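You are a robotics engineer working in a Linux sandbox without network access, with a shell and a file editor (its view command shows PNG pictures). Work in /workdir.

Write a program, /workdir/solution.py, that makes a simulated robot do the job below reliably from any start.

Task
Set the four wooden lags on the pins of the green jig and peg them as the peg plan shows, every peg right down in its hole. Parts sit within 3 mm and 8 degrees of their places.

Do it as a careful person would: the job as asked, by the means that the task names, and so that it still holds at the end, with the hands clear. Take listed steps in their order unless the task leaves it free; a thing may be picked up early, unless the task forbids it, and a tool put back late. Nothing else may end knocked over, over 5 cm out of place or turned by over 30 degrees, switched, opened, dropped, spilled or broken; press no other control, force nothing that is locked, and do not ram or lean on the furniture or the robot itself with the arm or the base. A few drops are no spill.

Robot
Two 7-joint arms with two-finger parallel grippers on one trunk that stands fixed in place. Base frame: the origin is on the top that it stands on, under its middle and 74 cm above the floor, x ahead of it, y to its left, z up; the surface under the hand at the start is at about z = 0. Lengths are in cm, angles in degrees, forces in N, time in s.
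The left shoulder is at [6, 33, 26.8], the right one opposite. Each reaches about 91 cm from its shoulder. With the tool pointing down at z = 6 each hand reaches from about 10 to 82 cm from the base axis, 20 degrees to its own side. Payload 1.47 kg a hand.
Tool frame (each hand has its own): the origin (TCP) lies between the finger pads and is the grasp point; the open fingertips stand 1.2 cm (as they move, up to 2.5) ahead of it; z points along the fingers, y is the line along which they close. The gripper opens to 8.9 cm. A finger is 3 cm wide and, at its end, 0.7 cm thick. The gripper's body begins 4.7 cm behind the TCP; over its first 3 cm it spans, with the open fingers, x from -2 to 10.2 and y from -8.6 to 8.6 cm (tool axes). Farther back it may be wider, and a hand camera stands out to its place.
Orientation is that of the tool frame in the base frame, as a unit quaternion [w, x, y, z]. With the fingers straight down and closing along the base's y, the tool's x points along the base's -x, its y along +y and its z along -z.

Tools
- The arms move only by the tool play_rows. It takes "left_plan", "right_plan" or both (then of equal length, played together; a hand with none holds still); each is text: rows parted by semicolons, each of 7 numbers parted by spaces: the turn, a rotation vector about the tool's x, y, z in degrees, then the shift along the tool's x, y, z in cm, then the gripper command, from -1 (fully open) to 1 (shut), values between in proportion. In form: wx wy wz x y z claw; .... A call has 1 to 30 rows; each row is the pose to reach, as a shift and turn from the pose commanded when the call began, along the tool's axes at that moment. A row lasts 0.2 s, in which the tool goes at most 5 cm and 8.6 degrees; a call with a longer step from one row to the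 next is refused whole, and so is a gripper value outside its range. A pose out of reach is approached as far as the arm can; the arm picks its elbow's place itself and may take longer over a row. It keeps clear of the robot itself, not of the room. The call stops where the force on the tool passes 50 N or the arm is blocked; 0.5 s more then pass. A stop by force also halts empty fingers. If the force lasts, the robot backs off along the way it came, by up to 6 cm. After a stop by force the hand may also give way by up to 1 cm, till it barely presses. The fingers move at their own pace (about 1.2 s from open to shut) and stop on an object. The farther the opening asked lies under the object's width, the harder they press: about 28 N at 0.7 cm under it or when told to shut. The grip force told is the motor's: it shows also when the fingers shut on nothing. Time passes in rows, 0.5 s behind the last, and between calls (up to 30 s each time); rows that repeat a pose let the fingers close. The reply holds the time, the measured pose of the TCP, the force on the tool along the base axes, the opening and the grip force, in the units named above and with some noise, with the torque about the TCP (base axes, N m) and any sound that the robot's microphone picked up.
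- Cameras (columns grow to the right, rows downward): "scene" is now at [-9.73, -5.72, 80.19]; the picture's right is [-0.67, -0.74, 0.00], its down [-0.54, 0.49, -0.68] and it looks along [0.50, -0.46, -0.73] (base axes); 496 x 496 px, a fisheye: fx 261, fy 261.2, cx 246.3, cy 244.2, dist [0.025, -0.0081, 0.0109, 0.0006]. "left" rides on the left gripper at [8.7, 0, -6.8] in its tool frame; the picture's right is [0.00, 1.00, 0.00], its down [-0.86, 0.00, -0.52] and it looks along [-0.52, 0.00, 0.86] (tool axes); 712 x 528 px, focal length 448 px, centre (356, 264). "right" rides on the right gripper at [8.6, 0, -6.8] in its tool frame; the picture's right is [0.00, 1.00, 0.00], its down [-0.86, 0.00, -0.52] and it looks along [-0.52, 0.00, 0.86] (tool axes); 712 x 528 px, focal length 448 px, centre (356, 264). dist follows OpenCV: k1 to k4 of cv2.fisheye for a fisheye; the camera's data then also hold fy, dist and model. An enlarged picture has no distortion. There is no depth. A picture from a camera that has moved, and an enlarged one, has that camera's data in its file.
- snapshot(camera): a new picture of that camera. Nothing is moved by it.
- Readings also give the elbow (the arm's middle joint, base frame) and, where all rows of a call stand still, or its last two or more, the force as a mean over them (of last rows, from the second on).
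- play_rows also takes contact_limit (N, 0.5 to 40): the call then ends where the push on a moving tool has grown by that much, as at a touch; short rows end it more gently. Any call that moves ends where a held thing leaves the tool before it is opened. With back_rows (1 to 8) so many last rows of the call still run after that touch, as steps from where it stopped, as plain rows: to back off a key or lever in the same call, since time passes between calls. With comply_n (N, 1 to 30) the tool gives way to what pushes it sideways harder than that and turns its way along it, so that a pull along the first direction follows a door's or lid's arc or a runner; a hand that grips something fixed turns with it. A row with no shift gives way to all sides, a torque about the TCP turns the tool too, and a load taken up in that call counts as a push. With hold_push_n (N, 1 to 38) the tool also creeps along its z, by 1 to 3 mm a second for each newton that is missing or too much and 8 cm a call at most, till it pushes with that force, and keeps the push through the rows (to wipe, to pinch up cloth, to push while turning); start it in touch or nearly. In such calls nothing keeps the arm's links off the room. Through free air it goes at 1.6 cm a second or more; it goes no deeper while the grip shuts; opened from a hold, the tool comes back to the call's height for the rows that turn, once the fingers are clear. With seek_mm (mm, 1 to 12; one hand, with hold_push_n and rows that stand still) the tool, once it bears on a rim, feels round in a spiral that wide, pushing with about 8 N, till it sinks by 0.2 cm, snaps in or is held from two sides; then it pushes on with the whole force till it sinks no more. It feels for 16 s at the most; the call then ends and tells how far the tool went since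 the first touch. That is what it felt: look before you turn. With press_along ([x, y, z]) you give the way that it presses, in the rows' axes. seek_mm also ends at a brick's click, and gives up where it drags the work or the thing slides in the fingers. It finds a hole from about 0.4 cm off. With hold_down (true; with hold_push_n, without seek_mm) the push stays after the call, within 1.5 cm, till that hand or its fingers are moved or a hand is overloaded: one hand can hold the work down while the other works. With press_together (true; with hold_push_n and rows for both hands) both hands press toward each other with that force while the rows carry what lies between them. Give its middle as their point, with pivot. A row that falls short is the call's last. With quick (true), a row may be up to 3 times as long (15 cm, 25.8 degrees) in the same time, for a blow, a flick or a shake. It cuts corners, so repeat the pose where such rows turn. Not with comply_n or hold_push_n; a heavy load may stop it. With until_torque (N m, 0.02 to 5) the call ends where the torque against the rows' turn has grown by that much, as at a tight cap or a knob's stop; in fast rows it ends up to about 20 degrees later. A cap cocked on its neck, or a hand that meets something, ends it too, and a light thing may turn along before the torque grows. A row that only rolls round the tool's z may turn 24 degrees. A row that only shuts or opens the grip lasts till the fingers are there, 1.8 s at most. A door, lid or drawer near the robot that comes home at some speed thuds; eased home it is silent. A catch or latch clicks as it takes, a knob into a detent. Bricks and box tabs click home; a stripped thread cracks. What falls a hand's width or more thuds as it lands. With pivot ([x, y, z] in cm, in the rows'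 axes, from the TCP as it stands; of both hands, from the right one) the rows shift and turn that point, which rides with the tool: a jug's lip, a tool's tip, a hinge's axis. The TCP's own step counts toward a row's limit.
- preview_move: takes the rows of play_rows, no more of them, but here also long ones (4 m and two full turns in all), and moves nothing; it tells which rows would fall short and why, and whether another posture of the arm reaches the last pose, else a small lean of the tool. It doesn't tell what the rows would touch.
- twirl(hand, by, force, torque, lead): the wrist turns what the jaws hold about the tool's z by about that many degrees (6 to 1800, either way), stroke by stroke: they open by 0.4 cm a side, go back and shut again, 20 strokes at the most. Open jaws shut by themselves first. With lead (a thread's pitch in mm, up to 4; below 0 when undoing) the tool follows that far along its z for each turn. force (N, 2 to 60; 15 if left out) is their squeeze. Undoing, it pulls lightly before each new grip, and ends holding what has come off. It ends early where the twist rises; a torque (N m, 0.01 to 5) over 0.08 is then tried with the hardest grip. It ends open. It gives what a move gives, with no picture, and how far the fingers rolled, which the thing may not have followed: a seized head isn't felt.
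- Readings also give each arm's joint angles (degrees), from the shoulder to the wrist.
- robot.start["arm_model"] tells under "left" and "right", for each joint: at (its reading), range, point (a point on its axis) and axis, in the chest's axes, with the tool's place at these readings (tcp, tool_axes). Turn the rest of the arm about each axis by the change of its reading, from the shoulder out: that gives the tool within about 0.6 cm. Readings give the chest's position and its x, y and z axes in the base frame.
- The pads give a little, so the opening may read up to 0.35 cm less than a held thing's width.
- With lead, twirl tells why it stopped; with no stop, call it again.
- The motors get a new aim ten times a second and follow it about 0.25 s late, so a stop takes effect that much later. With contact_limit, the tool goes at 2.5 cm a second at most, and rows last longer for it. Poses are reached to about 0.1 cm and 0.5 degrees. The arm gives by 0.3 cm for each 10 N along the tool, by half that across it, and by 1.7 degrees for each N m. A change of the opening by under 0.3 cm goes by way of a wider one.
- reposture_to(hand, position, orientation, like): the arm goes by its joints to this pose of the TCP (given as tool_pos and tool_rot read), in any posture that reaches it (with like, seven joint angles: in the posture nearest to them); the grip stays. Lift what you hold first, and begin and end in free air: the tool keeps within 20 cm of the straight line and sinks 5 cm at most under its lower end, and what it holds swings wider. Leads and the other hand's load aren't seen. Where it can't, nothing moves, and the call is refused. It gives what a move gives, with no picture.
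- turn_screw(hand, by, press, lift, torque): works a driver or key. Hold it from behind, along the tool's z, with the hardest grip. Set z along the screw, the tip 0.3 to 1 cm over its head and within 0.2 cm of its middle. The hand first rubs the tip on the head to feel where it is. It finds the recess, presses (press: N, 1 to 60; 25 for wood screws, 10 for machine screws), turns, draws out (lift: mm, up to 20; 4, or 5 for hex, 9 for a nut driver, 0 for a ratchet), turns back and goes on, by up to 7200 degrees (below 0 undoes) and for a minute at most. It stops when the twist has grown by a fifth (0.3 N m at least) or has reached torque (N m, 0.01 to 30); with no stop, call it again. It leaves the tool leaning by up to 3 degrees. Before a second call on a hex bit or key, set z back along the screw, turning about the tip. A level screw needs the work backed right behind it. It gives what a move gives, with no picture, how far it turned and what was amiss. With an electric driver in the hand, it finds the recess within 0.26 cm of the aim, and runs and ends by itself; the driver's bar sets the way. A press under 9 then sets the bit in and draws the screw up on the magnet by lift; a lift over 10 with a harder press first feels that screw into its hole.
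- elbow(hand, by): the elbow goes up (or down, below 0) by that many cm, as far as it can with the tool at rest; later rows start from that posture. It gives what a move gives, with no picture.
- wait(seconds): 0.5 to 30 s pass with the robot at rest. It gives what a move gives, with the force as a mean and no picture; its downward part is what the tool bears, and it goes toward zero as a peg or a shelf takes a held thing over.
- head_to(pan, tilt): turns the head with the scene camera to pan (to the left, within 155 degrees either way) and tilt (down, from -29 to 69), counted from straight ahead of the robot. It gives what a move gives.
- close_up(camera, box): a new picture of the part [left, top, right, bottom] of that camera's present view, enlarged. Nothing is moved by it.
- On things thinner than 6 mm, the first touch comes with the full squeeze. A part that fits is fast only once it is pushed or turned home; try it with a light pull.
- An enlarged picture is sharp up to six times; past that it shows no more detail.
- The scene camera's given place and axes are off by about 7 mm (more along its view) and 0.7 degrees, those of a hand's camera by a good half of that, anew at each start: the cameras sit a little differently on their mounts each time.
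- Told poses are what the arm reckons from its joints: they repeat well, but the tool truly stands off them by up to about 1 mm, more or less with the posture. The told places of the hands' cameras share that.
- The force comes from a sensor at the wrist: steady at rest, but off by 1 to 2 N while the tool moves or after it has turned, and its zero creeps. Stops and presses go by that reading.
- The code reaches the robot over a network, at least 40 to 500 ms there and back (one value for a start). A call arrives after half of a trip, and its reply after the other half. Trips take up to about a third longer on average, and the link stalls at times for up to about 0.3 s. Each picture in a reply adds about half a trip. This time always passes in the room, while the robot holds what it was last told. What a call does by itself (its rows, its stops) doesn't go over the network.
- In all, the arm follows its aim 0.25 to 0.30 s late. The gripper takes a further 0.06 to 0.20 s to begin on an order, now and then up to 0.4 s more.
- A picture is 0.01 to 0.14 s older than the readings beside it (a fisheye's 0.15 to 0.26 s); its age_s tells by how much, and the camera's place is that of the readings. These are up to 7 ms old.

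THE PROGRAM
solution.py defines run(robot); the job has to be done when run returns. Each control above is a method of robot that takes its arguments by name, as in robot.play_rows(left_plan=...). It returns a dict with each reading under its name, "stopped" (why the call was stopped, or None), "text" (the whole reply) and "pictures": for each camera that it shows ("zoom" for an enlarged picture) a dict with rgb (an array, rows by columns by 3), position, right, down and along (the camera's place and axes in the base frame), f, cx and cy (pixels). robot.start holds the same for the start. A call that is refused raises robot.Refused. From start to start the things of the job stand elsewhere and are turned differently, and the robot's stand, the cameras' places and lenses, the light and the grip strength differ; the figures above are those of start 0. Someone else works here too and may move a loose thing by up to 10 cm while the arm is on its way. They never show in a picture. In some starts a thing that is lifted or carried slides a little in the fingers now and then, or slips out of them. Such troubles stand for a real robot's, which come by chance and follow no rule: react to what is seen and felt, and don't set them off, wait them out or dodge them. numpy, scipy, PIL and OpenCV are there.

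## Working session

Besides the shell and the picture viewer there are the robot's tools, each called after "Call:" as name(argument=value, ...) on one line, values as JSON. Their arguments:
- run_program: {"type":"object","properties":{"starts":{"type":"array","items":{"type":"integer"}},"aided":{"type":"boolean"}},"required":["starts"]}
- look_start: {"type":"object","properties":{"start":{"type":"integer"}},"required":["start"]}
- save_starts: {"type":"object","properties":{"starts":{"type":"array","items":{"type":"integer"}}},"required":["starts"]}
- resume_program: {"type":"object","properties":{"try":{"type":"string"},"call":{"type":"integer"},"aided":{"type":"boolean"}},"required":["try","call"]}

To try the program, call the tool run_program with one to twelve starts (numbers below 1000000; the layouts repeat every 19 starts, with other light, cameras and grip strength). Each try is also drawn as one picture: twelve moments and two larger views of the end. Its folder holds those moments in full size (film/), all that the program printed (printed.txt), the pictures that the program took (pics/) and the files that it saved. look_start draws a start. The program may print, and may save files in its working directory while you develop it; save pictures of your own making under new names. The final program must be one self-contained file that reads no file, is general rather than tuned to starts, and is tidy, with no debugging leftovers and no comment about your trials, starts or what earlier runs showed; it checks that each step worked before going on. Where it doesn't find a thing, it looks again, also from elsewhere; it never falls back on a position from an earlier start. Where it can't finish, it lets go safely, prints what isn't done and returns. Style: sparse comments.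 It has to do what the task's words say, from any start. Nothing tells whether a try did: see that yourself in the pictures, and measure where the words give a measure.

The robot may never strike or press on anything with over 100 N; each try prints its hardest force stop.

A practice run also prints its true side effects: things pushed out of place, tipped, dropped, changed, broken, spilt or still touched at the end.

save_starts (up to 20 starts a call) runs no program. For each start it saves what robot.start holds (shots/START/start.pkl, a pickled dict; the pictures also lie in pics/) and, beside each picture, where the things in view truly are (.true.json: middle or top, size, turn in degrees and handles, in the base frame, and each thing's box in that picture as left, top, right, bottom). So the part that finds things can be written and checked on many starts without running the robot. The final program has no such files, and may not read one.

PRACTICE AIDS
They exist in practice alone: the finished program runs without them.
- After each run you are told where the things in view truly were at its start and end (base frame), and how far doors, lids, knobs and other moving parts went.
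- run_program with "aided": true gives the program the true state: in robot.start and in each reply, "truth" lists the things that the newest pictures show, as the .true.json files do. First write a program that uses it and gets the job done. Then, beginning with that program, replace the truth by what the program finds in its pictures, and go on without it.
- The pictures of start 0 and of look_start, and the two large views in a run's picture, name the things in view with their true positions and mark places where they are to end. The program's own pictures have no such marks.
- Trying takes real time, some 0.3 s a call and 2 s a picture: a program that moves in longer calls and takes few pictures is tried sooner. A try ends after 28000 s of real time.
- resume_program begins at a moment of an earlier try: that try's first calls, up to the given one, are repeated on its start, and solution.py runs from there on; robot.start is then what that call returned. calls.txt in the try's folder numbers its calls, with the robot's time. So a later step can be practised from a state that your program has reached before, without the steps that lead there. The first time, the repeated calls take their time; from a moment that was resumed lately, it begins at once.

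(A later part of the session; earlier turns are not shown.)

Call:
run_program(starts=[2,3,4,5,6,7,8,9,10,11], aided=true)

```text
start 2: the program ran to its end; ended at 150 s after 84 calls; force stops 0; side effects: none; picture: runs/012_start2/film.png
truly, at the start (base frame, cm): dobby lag middle [8.0, -5.2, 0.7], turned -94.0 degrees; black peg middle [13.0, -45.5, 2.2], turned -90.0 degrees; black peg middle [13.0, -49.5, 2.2], turned -90.0 degrees; black peg middle [13.0, -53.5, 2.2], turned -90.0 degrees; red peg middle [29.0, -49.5, 2.2], turned -90.0 degrees; dobby lag middle [18.1, -0.2, 0.7], turned -95.0 degrees; black peg middle [17.0, -45.5, 2.2], turned -90.0 degrees; black peg middle [17.0, -49.5, 2.2], turned -90.0 degrees; black peg middle [17.0, -53.5, 2.2], turned -90.0 degrees; dobby lag middle [23.9, -2.4, 0.7], turned -89.0 degrees; black peg middle [21.0, -45.5, 2.2], turned -90.0 degrees; black peg middle [21.0, -49.5, 2.2], turned -90.0 degrees; black peg middle [21.0, -53.5, 2.2], turned -90.0 degrees; dobby lag middle [29.5, 2.5, 0.7], turned -89.0 degrees; black peg middle [25.0, -45.5, 2.2], turned -90.0 degrees; black peg middle [25.0, -49.5, 2.2], turned -90.0 degrees
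truly, at the end (base frame, cm): dobby lag middle [8.0, -5.2, 0.7], turned -94.0 degrees; black peg middle [13.0, -45.5, 2.2], turned -90.0 degrees; red peg middle [29.0, -49.5, 2.2], turned -90.0 degrees; dobby lag middle [25.1, -28.0, 2.3], turned -90.0 degrees; black peg middle [17.0, -45.5, 2.2], turned -90.0 degrees; black peg middle [17.0, -49.5, 2.2], turned -90.0 degrees; dobby lag middle [20.9, -28.0, 2.3], turned -90.0 degrees; black peg middle [21.0, -45.5, 2.2], turned -90.0 degrees; black peg middle [21.0, -49.5, 2.2], turned -90.0 degrees; dobby lag middle [16.7, -28.0, 2.3], turned -90.0 degrees; black peg middle [25.0, -45.5, 2.2], turned -90.0 degrees; black peg middle [25.0, -49.5, 2.2], turned -90.0 degrees; peg plan middle [49.1, -23.1, 13.3], turned -95.0 degrees
truly, parts that move: mailer right front ear turns from 90 (shut) to 0 (open) degrees: -0 at the start, -0 to -0 on the way, -0 at the end
no lag can be brought to its row
no lag can be brought to its row
no lag can be brought to its row

start 3: the program ran to its end; ended at 179 s after 111 calls; force stops 0; side effects: none; picture: runs/012_start3/film.png
truly, at the start (base frame, cm): dobby lag middle [4.1, -16.2, 0.7], turned -94.0 degrees; black peg middle [13.0, -50.5, 2.2], turned -90.0 degrees; black peg middle [13.0, -54.5, 2.2], turned -90.0 degrees; black peg middle [13.0, -58.5, 2.2], turned -90.0 degrees; dobby lag middle [12.6, -11.5, 0.7], turned -109.0 degrees; black peg middle [17.0, -50.5, 2.2], turned -90.0 degrees; black peg middle [17.0, -54.5, 2.2], turned -90.0 degrees; black peg middle [17.0, -58.5, 2.2], turned -90.0 degrees; dobby lag middle [22.5, -6.7, 0.7], turned -85.0 degrees; black peg middle [21.0, -50.5, 2.2], turned -90.0 degrees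; black peg middle [21.0, -54.5, 2.2], turned -90.0 degrees; black peg middle [21.0, -58.5, 2.2], turned -90.0 degrees; dobby lag middle [28.6, -4.9, 0.7], turned 88.0 degrees; black peg middle [25.0, -50.5, 2.2], turned -90.0 degrees; black peg middle [25.0, -54.5, 2.2], turned -90.0 degrees; black peg middle [25.0, -58.5, 2.2], turned -90.0 degrees
truly, at the end (base frame, cm): dobby lag middle [35.6, -31.2, 1.3], turned -89.0 degrees; black peg middle [13.0, -50.5, 2.2], turned -90.0 degrees; red peg middle [29.0, -54.5, 2.2], turned -90.0 degrees; dobby lag middle [25.1, -33.0, 2.3], turned -90.0 degrees; black peg middle [17.0, -50.5, 2.2], turned -90.0 degrees; black peg middle [17.0, -54.5, 2.2], turned -90.0 degrees; dobby lag middle [20.9, -33.0, 2.3], turned -90.0 degrees; black peg middle [21.0, -50.5, 2.2], turned -90.0 degrees; black peg middle [21.0, -54.5, 2.2], turned -90.0 degrees; black peg middle [21.0, -58.5, 2.2], turned -90.0 degrees; dobby lag middle [16.7, -33.0, 2.3], turned 90.0 degrees; black peg middle [25.0, -50.5, 2.2], turned -90.0 degrees; black peg middle [25.0, -54.5, 2.2], turned -90.0 degrees; black peg middle [25.0, -58.5, 2.2], turned -90.0 degrees; peg plan middle [49.5, -41.3, 13.3], turned -87.0 degrees
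truly, parts that move: mailer right front ear turns from 90 (shut) to 0 (open) degrees: -0 at the start, -0 to -0 on the way, -0 at the end; mailer inner wall turns from 90 (shut) to 0 (open) degrees: 0 at the start, 0 to 0 on the way, 0 at the end; mailer wall top turns from 90 (shut) to 0 (open) degrees: -0 at the start, -0 to -0 on the way, -0 at the end
a move fell short: None
no lag can be brought to its row
no lag can be brought to its row

start 4: the program ran to its end; ended at 466 s after 294 calls; force stops 0; side effects: none; picture: runs/012_start4/film.png
truly, at the start (base frame, cm): dobby lag middle [13.0, -11.3, 0.7], turned -87.0 degrees; black peg middle [13.0, -60.5, 2.2], turned -90.0 degrees; black peg middle [13.0, -64.5, 2.2], turned -90.0 degrees; black peg middle [13.0, -68.5, 2.2], turned -90.0 degrees; red peg middle [29.0, -64.5, 2.2], turned -90.0 degrees; dobby lag middle [18.0, -16.5, 0.7], turned -90.0 degrees; black peg middle [17.0, -60.5, 2.2], turned -90.0 degrees; black peg middle [17.0, -64.5, 2.2], turned -90.0 degrees; black peg middle [17.0, -68.5, 2.2], turned -90.0 degrees; dobby lag middle [24.2, -15.4, 0.7], turned -84.0 degrees; black peg middle [21.0, -60.5, 2.2], turned -90.0 degrees; black peg middle [21.0, -64.5, 2.2], turned -90.0 degrees; black peg middle [21.0, -68.5, 2.2], turned -90.0 degrees; dobby lag middle [35.0, -13.0, 0.7], turned -110.0 degrees; black peg middle [25.0, -60.5, 2.2], turned -90.0 degrees; black peg middle [25.0, -64.5, 2.2], turned -90.0 degrees
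truly, at the end (base frame, cm): dobby lag middle [29.3, -43.1, 2.3], turned 90.0 degrees; black peg middle [16.6, -45.3, 3.4], turned -10.0 degrees; black peg middle [25.1, -43.1, 3.4], turned -51.0 degrees; black peg middle [29.4, -47.7, 3.4], turned -40.0 degrees; red peg middle [16.6, -49.9, 3.4], turned -70.0 degrees; dobby lag middle [25.1, -43.0, 2.3], turned 90.0 degrees; black peg middle [20.8, -38.4, 3.4], turned 20.0 degrees; black peg middle [20.9, -47.6, 3.4], turned -40.0 degrees; black peg middle [29.4, -43.1, 3.4], turned -10.0 degrees; dobby lag middle [20.9, -43.0, 2.3], turned 90.0 degrees; black peg middle [16.7, -38.4, 3.4], turned -70.0 degrees; black peg middle [25.1, -40.8, 3.4], turned -80.0 degrees; black peg middle [29.3, -36.2, 3.4], turned 10.0 degrees; dobby lag middle [16.7, -43.0, 2.3], turned -90.0 degrees; black peg middle [16.7, -36.2, 3.4], turned -30.0 degrees; black peg middle [20.8, -40.7, 3.4], turned -70.0 degrees
truly, parts that move: mailer right side turns from 90 (shut) to 0 (open) degrees: 0 at the start, 0 to 0 on the way, 0 at the end
no posture over the place
no posture over the place

start 5: the program ran to its end; ended at 471 s after 286 calls; force stops 0; side effects: none; picture: runs/012_start5/film.png
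truly, at the start (base frame, cm): dobby lag middle [8.1, -14.2, 0.7], turned -83.0 degrees; black peg middle [13.0, -55.5, 2.2], turned -90.0 degrees; black peg middle [13.0, -59.5, 2.2], turned -90.0 degrees; black peg middle [13.0, -63.5, 2.2], turned -90.0 degrees; red peg middle [29.0, -59.5, 2.2], turned -90.0 degrees; dobby lag middle [17.3, -10.3, 0.7], turned -90.0 degrees; black peg middle [17.0, -55.5, 2.2], turned -90.0 degrees; black peg middle [17.0, -59.5, 2.2], turned -90.0 degrees; black peg middle [17.0, -63.5, 2.2], turned -90.0 degrees; dobby lag middle [23.2, -11.2, 0.7], turned -90.0 degrees; black peg middle [21.0, -55.5, 2.2], turned -90.0 degrees; black peg middle [21.0, -59.5, 2.2], turned -90.0 degrees; black peg middle [21.0, -63.5, 2.2], turned -90.0 degrees; dobby lag middle [34.4, -10.2, 0.7], turned -96.0 degrees; black peg middle [25.0, -55.5, 2.2], turned -90.0 degrees; black peg middle [25.0, -59.5, 2.2], turned -90.0 degrees
truly, at the end (base frame, cm): dobby lag middle [29.3, -38.0, 2.3], turned 90.0 degrees; black peg middle [20.9, -33.3, 3.4], turned -40.0 degrees; black peg middle [25.1, -37.9, 3.4], turned 10.0 degrees; black peg middle [29.3, -42.6, 3.4], turned 0.0 degrees; red peg middle [16.8, -44.9, 3.4], turned -110.0 degrees; dobby lag middle [25.1, -38.0, 2.3], turned 90.0 degrees; black peg middle [16.7, -40.3, 3.4], turned -100.0 degrees; black peg middle [25.1, -35.6, 3.4], turned -80.0 degrees; black peg middle [29.3, -38.0, 3.4], turned -70.0 degrees; dobby lag middle [20.9, -38.0, 2.3], turned 90.0 degrees; black peg middle [16.7, -33.4, 3.4], turned 70.0 degrees; black peg middle [20.9, -42.5, 3.4], turned -60.0 degrees; black peg middle [29.3, -31.1, 3.4], turned 20.0 degrees; dobby lag middle [16.7, -38.0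, 2.3], turned -90.0 degrees; black peg middle [16.7, -31.1, 3.4], turned -40.0 degrees; black peg middle [20.9, -35.6, 3.4], turned -40.0 degrees
truly, parts that move: mailer right side turns from 90 (shut) to 0 (open) degrees: 0 at the start, 0 to 0 on the way, 0 at the end

start 6: the program ran to its end; ended at 455 s after 301 calls; force stops 0; side effects: none; picture: runs/012_start6/film.png
truly, at the start (base frame, cm): dobby lag middle [8.8, -16.5, 0.7], turned -112.0 degrees; black peg middle [13.0, -60.5, 2.2], turned -90.0 degrees; black peg middle [13.0, -64.5, 2.2], turned -90.0 degrees; black peg middle [5.1, -69.8, 1.7], turned 44.0 degrees; red peg middle [29.0, -64.5, 2.2], turned -90.0 degrees; dobby lag middle [18.5, -15.9, 0.7], turned -96.0 degrees; black peg middle [17.0, -60.5, 2.2], turned -90.0 degrees; black peg middle [17.0, -64.5, 2.2], turned -90.0 degrees; black peg middle [17.0, -68.5, 2.2], turned -90.0 degrees; dobby lag middle [24.5, -13.7, 0.7], turned -92.0 degrees; black peg middle [21.0, -60.5, 2.2], turned -90.0 degrees; black peg middle [21.0, -64.5, 2.2], turned -90.0 degrees; black peg middle [21.0, -68.5, 2.2], turned -90.0 degrees; dobby lag middle [31.0, -17.9, 0.7], turned -88.0 degrees; black peg middle [25.0, -60.5, 2.2], turned -90.0 degrees; black peg middle [25.0, -64.5, 2.2], turned -90.0 degrees
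truly, at the end (base frame, cm): dobby lag middle [20.9, -43.0, 2.3], turned 90.0 degrees; black peg middle [20.9, -40.8, 3.4], turned 10.0 degrees; black peg middle [25.1, -45.4, 3.4], turned -50.0 degrees; black peg middle [16.7, -36.1, 3.4], turned 64.0 degrees; red peg middle [16.7, -49.9, 3.4], turned -80.0 degrees; dobby lag middle [29.3, -43.0, 2.3], turned -90.0 degrees; black peg middle [16.6, -45.3, 3.4], turned -10.0 degrees; black peg middle [25.1, -43.1, 3.4], turned -20.0 degrees; black peg middle [29.3, -47.6, 3.4], turned -40.0 degrees; dobby lag middle [25.1, -43.1, 2.3], turned 90.0 degrees; black peg middle [16.7, -38.4, 3.4], turned 0.0 degrees; black peg middle [20.9, -47.7, 3.4], turned -90.0 degrees; black peg middle [29.3, -43.0, 3.4], turned -50.0 degrees; dobby lag middle [16.7, -43.0, 2.3], turned -90.0 degrees; black peg middle [20.8, -38.4, 3.4], turned -40.0 degrees; black peg middle [25.1, -40.8, 3.4], turned -30.0 degrees
truly, parts that move: mailer right front ear turns from 90 (shut) to 0 (open) degrees: -0 at the start, -0 to -0 on the way, -0 at the end; mailer inner wall turns from 90 (shut) to 0 (open) degrees: 0 at the start, 0 to 0 on the way, 0 at the end; mailer wall top turns from 90 (shut) to 0 (open) degrees: -0 at the start, -0 to -0 on the way, -0 at the end; mailer front wall turns from 90 (shut) to 0 (open) degrees: -0 at the start, -0 to -0 on the way, -0 at the end
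the fingers did not close on the part

start 7: the program ran to its end; ended at 435 s after 282 calls; force stops 0; side effects: none; picture: runs/012_start7/film.png
truly, at the start (base frame, cm): dobby lag middle [11.5, -12.2, 0.7], turned -83.0 degrees; black peg middle [13.0, -60.5, 2.2], turned -90.0 degrees; black peg middle [13.0, -64.5, 2.2], turned -90.0 degrees; black peg middle [8.8, -55.7, 1.7], turned 33.0 degrees; red peg middle [29.0, -64.5, 2.2], turned -90.0 degrees; dobby lag middle [18.4, -12.5, 0.7], turned -86.0 degrees; black peg middle [17.0, -60.5, 2.2], turned -90.0 degrees; black peg middle [17.0, -64.5, 2.2], turned -90.0 degrees; black peg middle [17.0, -68.5, 2.2], turned -90.0 degrees; dobby lag middle [25.6, -17.7, 0.7], turned -91.0 degrees; black peg middle [21.0, -60.5, 2.2], turned -90.0 degrees; black peg middle [21.0, -64.5, 2.2], turned -90.0 degrees; black peg middle [21.0, -68.5, 2.2], turned -90.0 degrees; dobby lag middle [35.6, -13.3, 0.7], turned -117.0 degrees; black peg middle [25.0, -60.5, 2.2], turned -90.0 degrees; black peg middle [25.0, -64.5, 2.2], turned -90.0 degrees
truly, at the end (base frame, cm): dobby lag middle [29.3, -43.1, 2.3], turned 90.0 degrees; black peg middle [20.8, -40.7, 3.4], turned 10.0 degrees; black peg middle [25.1, -45.4, 3.4], turned -50.0 degrees; black peg middle [16.7, -36.1, 3.4], turned 113.0 degrees; red peg middle [16.7, -50.0, 3.4], turned -80.0 degrees; dobby lag middle [25.0, -43.1, 2.3], turned 90.0 degrees; black peg middle [16.8, -45.4, 3.4], turned -10.0 degrees; black peg middle [25.0, -43.1, 3.4], turned -20.0 degrees; black peg middle [29.3, -47.7, 3.4], turned -40.0 degrees; dobby lag middle [20.9, -43.0, 2.3], turned 90.0 degrees; black peg middle [20.9, -38.4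, 3.4], turned -60.0 degrees; black peg middle [20.9, -47.7, 3.4], turned -90.0 degrees; black peg middle [29.3, -43.1, 3.4], turned -50.0 degrees; dobby lag middle [16.7, -43.1, 2.3], turned -90.0 degrees; black peg middle [16.7, -38.5, 3.4], turned -70.0 degrees; black peg middle [25.0, -40.8, 3.4], turned -30.0 degrees
truly, parts that move: mailer right side turns from 90 (shut) to 0 (open) degrees: 0 at the start, 0 to 0 on the way, 0 at the end; mailer inner wall turns from 90 (shut) to 0 (open) degrees: 0 at the start, 0 to 0 on the way, 0 at the end

start 8: the program ran to its end; ended at 541 s after 339 calls; force stops 0; side effects: none; picture: runs/012_start8/film.png
truly, at the start (base frame, cm): dobby lag middle [7.1, -14.3, 0.7], turned -92.0 degrees; black peg middle [13.0, -55.5, 2.2], turned -90.0 degrees; black peg middle [13.0, -59.5, 2.2], turned -90.0 degrees; black peg middle [13.0, -63.5, 2.2], turned -90.0 degrees; red peg middle [29.0, -59.5, 2.2], turned -90.0 degrees; dobby lag middle [17.9, -10.8, 0.7], turned -95.0 degrees; black peg middle [17.0, -55.5, 2.2], turned -90.0 degrees; black peg middle [17.0, -59.5, 2.2], turned -90.0 degrees; black peg middle [17.0, -63.5, 2.2], turned -90.0 degrees; dobby lag middle [23.4, -11.1, 0.7], turned -89.0 degrees; black peg middle [21.0, -55.5, 2.2], turned -90.0 degrees; black peg middle [21.0, -59.5, 2.2], turned -90.0 degrees; black peg middle [21.0, -63.5, 2.2], turned -90.0 degrees; dobby lag middle [34.5, -8.4, 0.7], turned -88.0 degrees; black peg middle [25.0, -55.5, 2.2], turned -90.0 degrees; black peg middle [25.0, -59.5, 2.2], turned -90.0 degrees
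truly, at the end (base frame, cm): dobby lag middle [29.3, -38.0, 2.3], turned 90.0 degrees; black peg middle [20.9, -33.3, 3.4], turned -40.0 degrees; black peg middle [25.1, -37.9, 3.4], turned 10.0 degrees; black peg middle [29.3, -42.6, 3.4], turned 1.0 degrees; red peg middle [16.8, -44.9, 3.4], turned -110.0 degrees; dobby lag middle [25.1, -38.0, 2.3], turned 90.0 degrees; black peg middle [16.7, -40.3, 3.4], turned -100.0 degrees; black peg middle [25.1, -35.6, 3.4], turned -60.0 degrees; black peg middle [29.4, -37.9, 3.4], turned -70.0 degrees; dobby lag middle [20.9, -38.0, 2.3], turned 90.0 degrees; black peg middle [16.7, -31.1, 3.4], turned -80.0 degrees; black peg middle [20.9, -42.6, 3.4], turned -60.0 degrees; black peg middle [29.3, -31.1, 3.4], turned 20.0 degrees; dobby lag middle [16.7, -38.0, 2.3], turned -90.0 degrees; black peg middle [16.7, -33.4, 3.4], turned 10.0 degrees; black peg middle [20.9, -35.6, 3.4], turned -40.0 degrees
truly, parts that move: mailer right front ear turns from 90 (shut) to 0 (open) degrees: -0 at the start, -0 to -0 on the way, -0 at the end; mailer right side turns from 90 (shut) to 0 (open) degrees: 0 at the start, 0 to 0 on the way, 0 at the end; mailer inner wall turns from 90 (shut) to 0 (open) degrees: 0 at the start, 0 to 0 on the way, 0 at the end; mailer wall top turns from 90 (shut) to 0 (open) degrees: -0 at the start, -0 to -0 on the way, -0 at the end; mailer front wall turns from 90 (shut) to 0 (open) degrees: -0 at the start, -0 to -0 on the way, -0 at the end
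the way was refused
the way was refused

start 9: the program ran to its end; ended at 583 s after 349 calls; force stops 0; side effects: none; picture: runs/012_start9/film.png
truly, at the start (base frame, cm): dobby lag middle [4.0, -15.8, 0.7], turned -59.0 degrees; black peg middle [13.0, -50.5, 2.2], turned -90.0 degrees; black peg middle [13.0, -54.5, 2.2], turned -90.0 degrees; black peg middle [-1.0, -54.4, 1.7], turned -73.0 degrees; red peg middle [29.0, -54.5, 2.2], turned -90.0 degrees; dobby lag middle [16.9, -4.5, 0.7], turned -76.0 degrees; black peg middle [17.0, -50.5, 2.2], turned -90.0 degrees; black peg middle [17.0, -54.5, 2.2], turned -90.0 degrees; black peg middle [17.0, -58.5, 2.2], turned -90.0 degrees; dobby lag middle [25.0, -2.1, 0.7], turned -90.0 degrees; black peg middle [21.0, -50.5, 2.2], turned -90.0 degrees; black peg middle [21.0, -54.5, 2.2], turned -90.0 degrees; black peg middle [21.0, -58.5, 2.2], turned -90.0 degrees; dobby lag middle [36.2, -4.9, 0.7], turned -89.0 degrees; black peg middle [25.0, -50.5, 2.2], turned -90.0 degrees; black peg middle [25.0, -54.5, 2.2], turned -90.0 degrees
truly, at the end (base frame, cm): dobby lag middle [29.3, -33.0, 2.3], turned -90.0 degrees; black peg middle [20.9, -28.3, 3.4], turned -11.0 degrees; black peg middle [25.1, -35.3, 3.4], turned -20.0 degrees; black peg middle [16.7, -35.3, 3.4], turned -63.0 degrees; red peg middle [16.7, -39.9, 3.4], turned -110.0 degrees; dobby lag middle [25.1, -33.0, 2.3], turned -90.0 degrees; black peg middle [20.9, -30.6, 3.4], turned -50.0 degrees; black peg middle [25.1, -30.7, 3.4], turned -20.0 degrees; black peg middle [29.4, -37.6, 3.4], turned -70.0 degrees; dobby lag middle [20.9, -32.9, 2.3], turned -90.0 degrees; black peg middle [16.6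, -26.1, 3.4], turned -40.0 degrees; black peg middle [25.1, -33.0, 3.4], turned -81.0 degrees; black peg middle [29.3, -33.0, 3.4], turned -20.0 degrees; dobby lag middle [16.7, -33.0, 2.3], turned -90.0 degrees; black peg middle [16.7, -28.4, 3.4], turned -80.0 degrees; black peg middle [20.9, -37.5, 3.4], turned -50.0 degrees
truly, parts that move: mailer right front ear turns from 90 (shut) to 0 (open) degrees: -0 at the start, -0 to -0 on the way, -0 at the end; mailer right side turns from 90 (shut) to 0 (open) degrees: 0 at the start, 0 to 0 on the way, 0 at the end; mailer inner wall turns from 90 (shut) to 0 (open) degrees: 0 at the start, 0 to 0 on the way, 0 at the end; mailer wall top turns from 90 (shut) to 0 (open) degrees: -0 at the start, -0 to -0 on the way, -0 at the end; mailer front wall turns from 90 (shut) to 0 (open) degrees: -0 at the start, -0 to -0 on the way, -0 at the end
the part slipped out of the fingers
the part slipped out of the fingers
no peg can be brought to its hole

start 10: the program ran to its end; ended at 443 s after 278 calls; force stops 0; side effects: none; picture: runs/012_start10/film.png
truly, at the start (base frame, cm): dobby lag middle [10.9, -9.1, 0.7], turned -94.0 degrees; black peg middle [13.0, -60.5, 2.2], turned -90.0 degrees; black peg middle [13.0, -64.5, 2.2], turned -90.0 degrees; black peg middle [13.0, -68.5, 2.2], turned -90.0 degrees; red peg middle [29.0, -64.5, 2.2], turned -90.0 degrees; dobby lag middle [17.9, -12.2, 0.7], turned -81.0 degrees; black peg middle [17.0, -60.5, 2.2], turned -90.0 degrees; black peg middle [17.0, -64.5, 2.2], turned -90.0 degrees; black peg middle [17.0, -68.5, 2.2], turned -90.0 degrees; dobby lag middle [24.3, -17.5, 0.7], turned -94.0 degrees; black peg middle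 [21.0, -60.5, 2.2], turned -90.0 degrees; black peg middle [21.0, -64.5, 2.2], turned -90.0 degrees; black peg middle [21.0, -68.5, 2.2], turned -90.0 degrees; dobby lag middle [31.9, -12.9, 0.7], turned -94.0 degrees; black peg middle [25.0, -60.5, 2.2], turned -90.0 degrees; black peg middle [25.0, -64.5, 2.2], turned -90.0 degrees
truly, at the end (base frame, cm): dobby lag middle [29.2, -43.1, 2.3], turned -90.0 degrees; black peg middle [16.6, -45.2, 3.4], turned -11.0 degrees; black peg middle [25.0, -43.0, 3.4], turned -50.0 degrees; black peg middle [29.2, -47.7, 3.4], turned -71.0 degrees; red peg middle [16.6, -49.9, 3.4], turned -71.0 degrees; dobby lag middle [25.0, -43.0, 2.3], turned 90.0 degrees; black peg middle [20.9, -38.4, 3.4], turned 20.0 degrees; black peg middle [20.8, -47.6, 3.4], turned -30.0 degrees; black peg middle [29.3, -43.1, 3.4], turned -21.0 degrees; dobby lag middle [20.8, -43.0, 2.3], turned 90.0 degrees; black peg middle [16.6, -36.1, 3.4], turned -30.0 degrees; black peg middle [20.8, -40.6, 3.4], turned -11.0 degrees; black peg middle [29.2, -36.2, 3.4], turned 10.0 degrees; dobby lag middle [16.6, -43.0, 2.3], turned -90.0 degrees; black peg middle [16.6, -38.4, 3.4], turned -60.0 degrees; black peg middle [25.1, -40.7, 3.4], turned -70.0 degrees
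truly, parts that move: mailer right front ear turns from 90 (shut) to 0 (open) degrees: -0 at the start, -0 to -0 on the way, -0 at the end; mailer right side turns from 90 (shut) to 0 (open) degrees: 0 at the start, 0 to 0 on the way, 0 at the end; mailer inner wall turns from 90 (shut) to 0 (open) degrees: 0 at the start, 0 to 0 on the way, 0 at the end; mailer wall top turns from 90 (shut) to 0 (open) degrees: -0 at the start, -0 to -0 on the way, -0 at the end; mailer front wall turns from 90 (shut) to 0 (open) degrees: -0 at the start, -0 to -0 on the way, -0 at the end

start 11: the program ran to its end; ended at 106 s after 67 calls; force stops 0; side effects: none; picture: runs/012_start11/film.png
truly, at the start (base frame, cm): dobby lag middle [10.6, -15.5, 0.7], turned -105.0 degrees; black peg middle [13.0, -50.5, 2.2], turned -90.0 degrees; black peg middle [13.0, -54.5, 2.2], turned -90.0 degrees; black peg middle [4.0, -50.4, 1.7], turned -83.0 degrees; red peg middle [29.0, -54.5, 2.2], turned -90.0 degrees; dobby lag middle [18.8, -6.3, 0.7], turned -88.0 degrees; black peg middle [17.0, -50.5, 2.2], turned -90.0 degrees; black peg middle [17.0, -54.5, 2.2], turned -90.0 degrees; black peg middle [17.0, -58.5, 2.2], turned -90.0 degrees; dobby lag middle [24.3, -4.8, 0.7], turned -93.0 degrees; black peg middle [21.0, -50.5, 2.2], turned -90.0 degrees; black peg middle [21.0, -54.5, 2.2], turned -90.0 degrees; black peg middle [21.0, -58.5, 2.2], turned -90.0 degrees; dobby lag middle [36.4, -3.7, 0.7], turned -106.0 degrees; black peg middle [25.0, -50.5, 2.2], turned -90.0 degrees; black peg middle [25.0, -54.5, 2.2], turned -90.0 degrees
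truly, at the end (base frame, cm): dobby lag middle [10.6, -15.5, 0.7], turned -105.0 degrees; black peg middle [13.0, -50.5, 2.2], turned -90.0 degrees; red peg middle [29.0, -54.5, 2.2], turned -90.0 degrees; dobby lag middle [18.8, -6.3, 0.7], turned -88.0 degrees; black peg middle [17.0, -50.5, 2.2], turned -90.0 degrees; black peg middle [17.0, -54.5, 2.2], turned -90.0 degrees; dobby lag middle [24.5, -11.5, 1.4], turned -88.0 degrees; black peg middle [21.0, -50.5, 2.2], turned -90.0 degrees; black peg middle [21.0, -54.5, 2.2], turned -90.0 degrees; black peg middle [21.0, -58.5, 2.2], turned -90.0 degrees; dobby lag middle [36.4, -3.7, 0.7], turned -106.0 degrees; black peg middle [25.0, -50.5, 2.2], turned -90.0 degrees; black peg middle [25.0, -54.5, 2.2], turned -90.0 degrees; black peg middle [25.0, -58.5, 2.2], turned -90.0 degrees; peg plan middle [50.8, -38.5, 13.3], turned -85.0 degrees
the fingers did not close on the part
the part slipped out of the fingers
the lag has moved
```

```bash
cd /workdir; grep -H "SETBACK\|END\|Error\|loose\|seek\|REFUSED" runs/012_start*/notes.txt | sed 's/runs.012_start//; s/.notes.txt//' | cut -c1-170
```

```text
10:[111s c54 p14] REFUSED reposture_to it found no way there; nothing moved
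10:[158s c74 p18] seek [-0.04 -0.2  -0.09] stopped in row 1 (right hand): it sank and bears again, or is held from two sides; the commanded pose is now the measured one
10:[443s c278 p60] END cpu 11.79
11:[44s c21 p8] SETBACK the fingers did not close on the part 
11:[79s c45 p15] SETBACK the part slipped out of the fingers 
11:[100s c63 p22] SETBACK the lag has moved 
11:[106s c67 p23] END cpu 6.04
2:[115s c58 p16] SETBACK no lag can be brought to its row 
2:[131s c69 p20] SETBACK no lag can be brought to its row 
2:[145s c80 p24] SETBACK no lag can be brought to its row 
2:[149s c84 p25] END cpu 7.11
3:[97s c53 p14] REFUSED reposture_to it found no way there; nothing moved
3:[97s c54 p14] REFUSED reposture_to it found no way there; nothing moved
3:[100s c56 p14] REFUSED reposture_to it found no way there; nothing moved
3:[100s c57 p14] REFUSED reposture_to it found no way there; nothing moved
3:[100s c58 p14] REFUSED reposture_to it found no way there; nothing moved
3:[133s c75 p17] REFUSED reposture_to it found no way there; nothing moved
3:[141s c77 p17] SETBACK a move fell short: None 
3:[157s c92 p23] SETBACK no lag can be brought to its row 
3:[174s c107 p29] SETBACK no lag can be brought to its row 
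3:[178s c111 p30] END cpu 9.44
4:[79s c38 p11] REFUSED reposture_to it found no way there; nothing moved
4:[250s c141 p32] SETBACK no posture over the place 
4:[260s c149 p34] SETBACK no posture over the place 
4:[466s c294 p64] END cpu 13.29
5:[118s c56 p14] REFUSED reposture_to it found no way there; nothing moved
5:[122s c58 p14] REFUSED reposture_to it found no way there; nothing moved
5:[470s c286 p60] END cpu 12.71
6:[100s c52 p14] REFUSED reposture_to it found no way there; nothing moved
6:[131s c67 p17] SETBACK the fingers did not close on the part 
6:[175s c100 p27] loose 0.96 [  5.12 -69.77   3.19] [array([0.96]), array([0.96])]
6:[455s c301 p67] END cpu 13.57
7:[108s c54 p14] REFUSED reposture_to it found no way there; nothing moved
7:[160s c82 p21] loose 0.96 [  8.69 -55.67   2.98] [array([0.94]), array([0.96])]
7:[435s c282 p61] END cpu 12.52
8:[67s c33 p10] REFUSED reposture_to it found no way there; nothing moved
8:[69s c35 p10] REFUSED reposture_to it found no way there; nothing moved
8:[71s c37 p10] REFUSED reposture_to it found no way there; nothing moved
8:[72s c39 p10] REFUSED reposture_to it found no way there; nothing moved
8:[74s c41 p10] REFUSED reposture_to it found no way there; nothing moved
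8:[76s c43 p10] REFUSED reposture_to it found no way there; nothing moved
8:[78s c45 p10] REFUSED reposture_to it found no way there; nothing moved
8:[79s c47 p10] REFUSED reposture_to it found no way there; nothing moved
8:[79s c47 p10] SETBACK the way was refused 
8:[98s c62 p15] REFUSED reposture_to it found no way there; nothing moved
8:[101s c64 p15] REFUSED reposture_to it found no way there; nothing moved
8:[102s c66 p15] REFUSED reposture_to it found no way there; nothing moved
8:[104s c68 p15] REFUSED reposture_to it found no way there; nothing moved
8:[105s c70 p15] REFUSED reposture_to it found no way there; nothing moved
8:[107s c72 p15] REFUSED reposture_to it found no way there; nothing moved
8:[108s c74 p15] REFUSED reposture_to it found no way there; nothing moved
8:[110s c76 p15] REFUSED reposture_to it found no way there; nothing moved
8:[110s c76 p15] SETBACK the way was refused 
8:[541s c339 p70] END cpu 15.65
9:[50s c23 p8] SETBACK the part slipped out of the fingers 
9:[177s c99 p28] loose 0.96 [ -1.01 -54.46   3.19] [array([0.94]), array([0.98])]
9:[438s c258 p59] SETBACK the part slipped out of the fingers 
9:[471s c281 p69] loose 0.62 [ 12.34 -66.67   4.36] [array([0.85]), array([0.24])]
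9:[547s c326 p82] loose 0.57 [ 12.19 -71.45   2.78] [array([0.78]), array([0.62])]
9:[565s c338 p88] loose 0.55 [ 12.54 -66.79   3.57] [array([0.78]), array([0.02])]
9:[577s c345 p91] SETBACK no peg can be brought to its hole 
9:[582s c349 p92] END cpu 18.26
```

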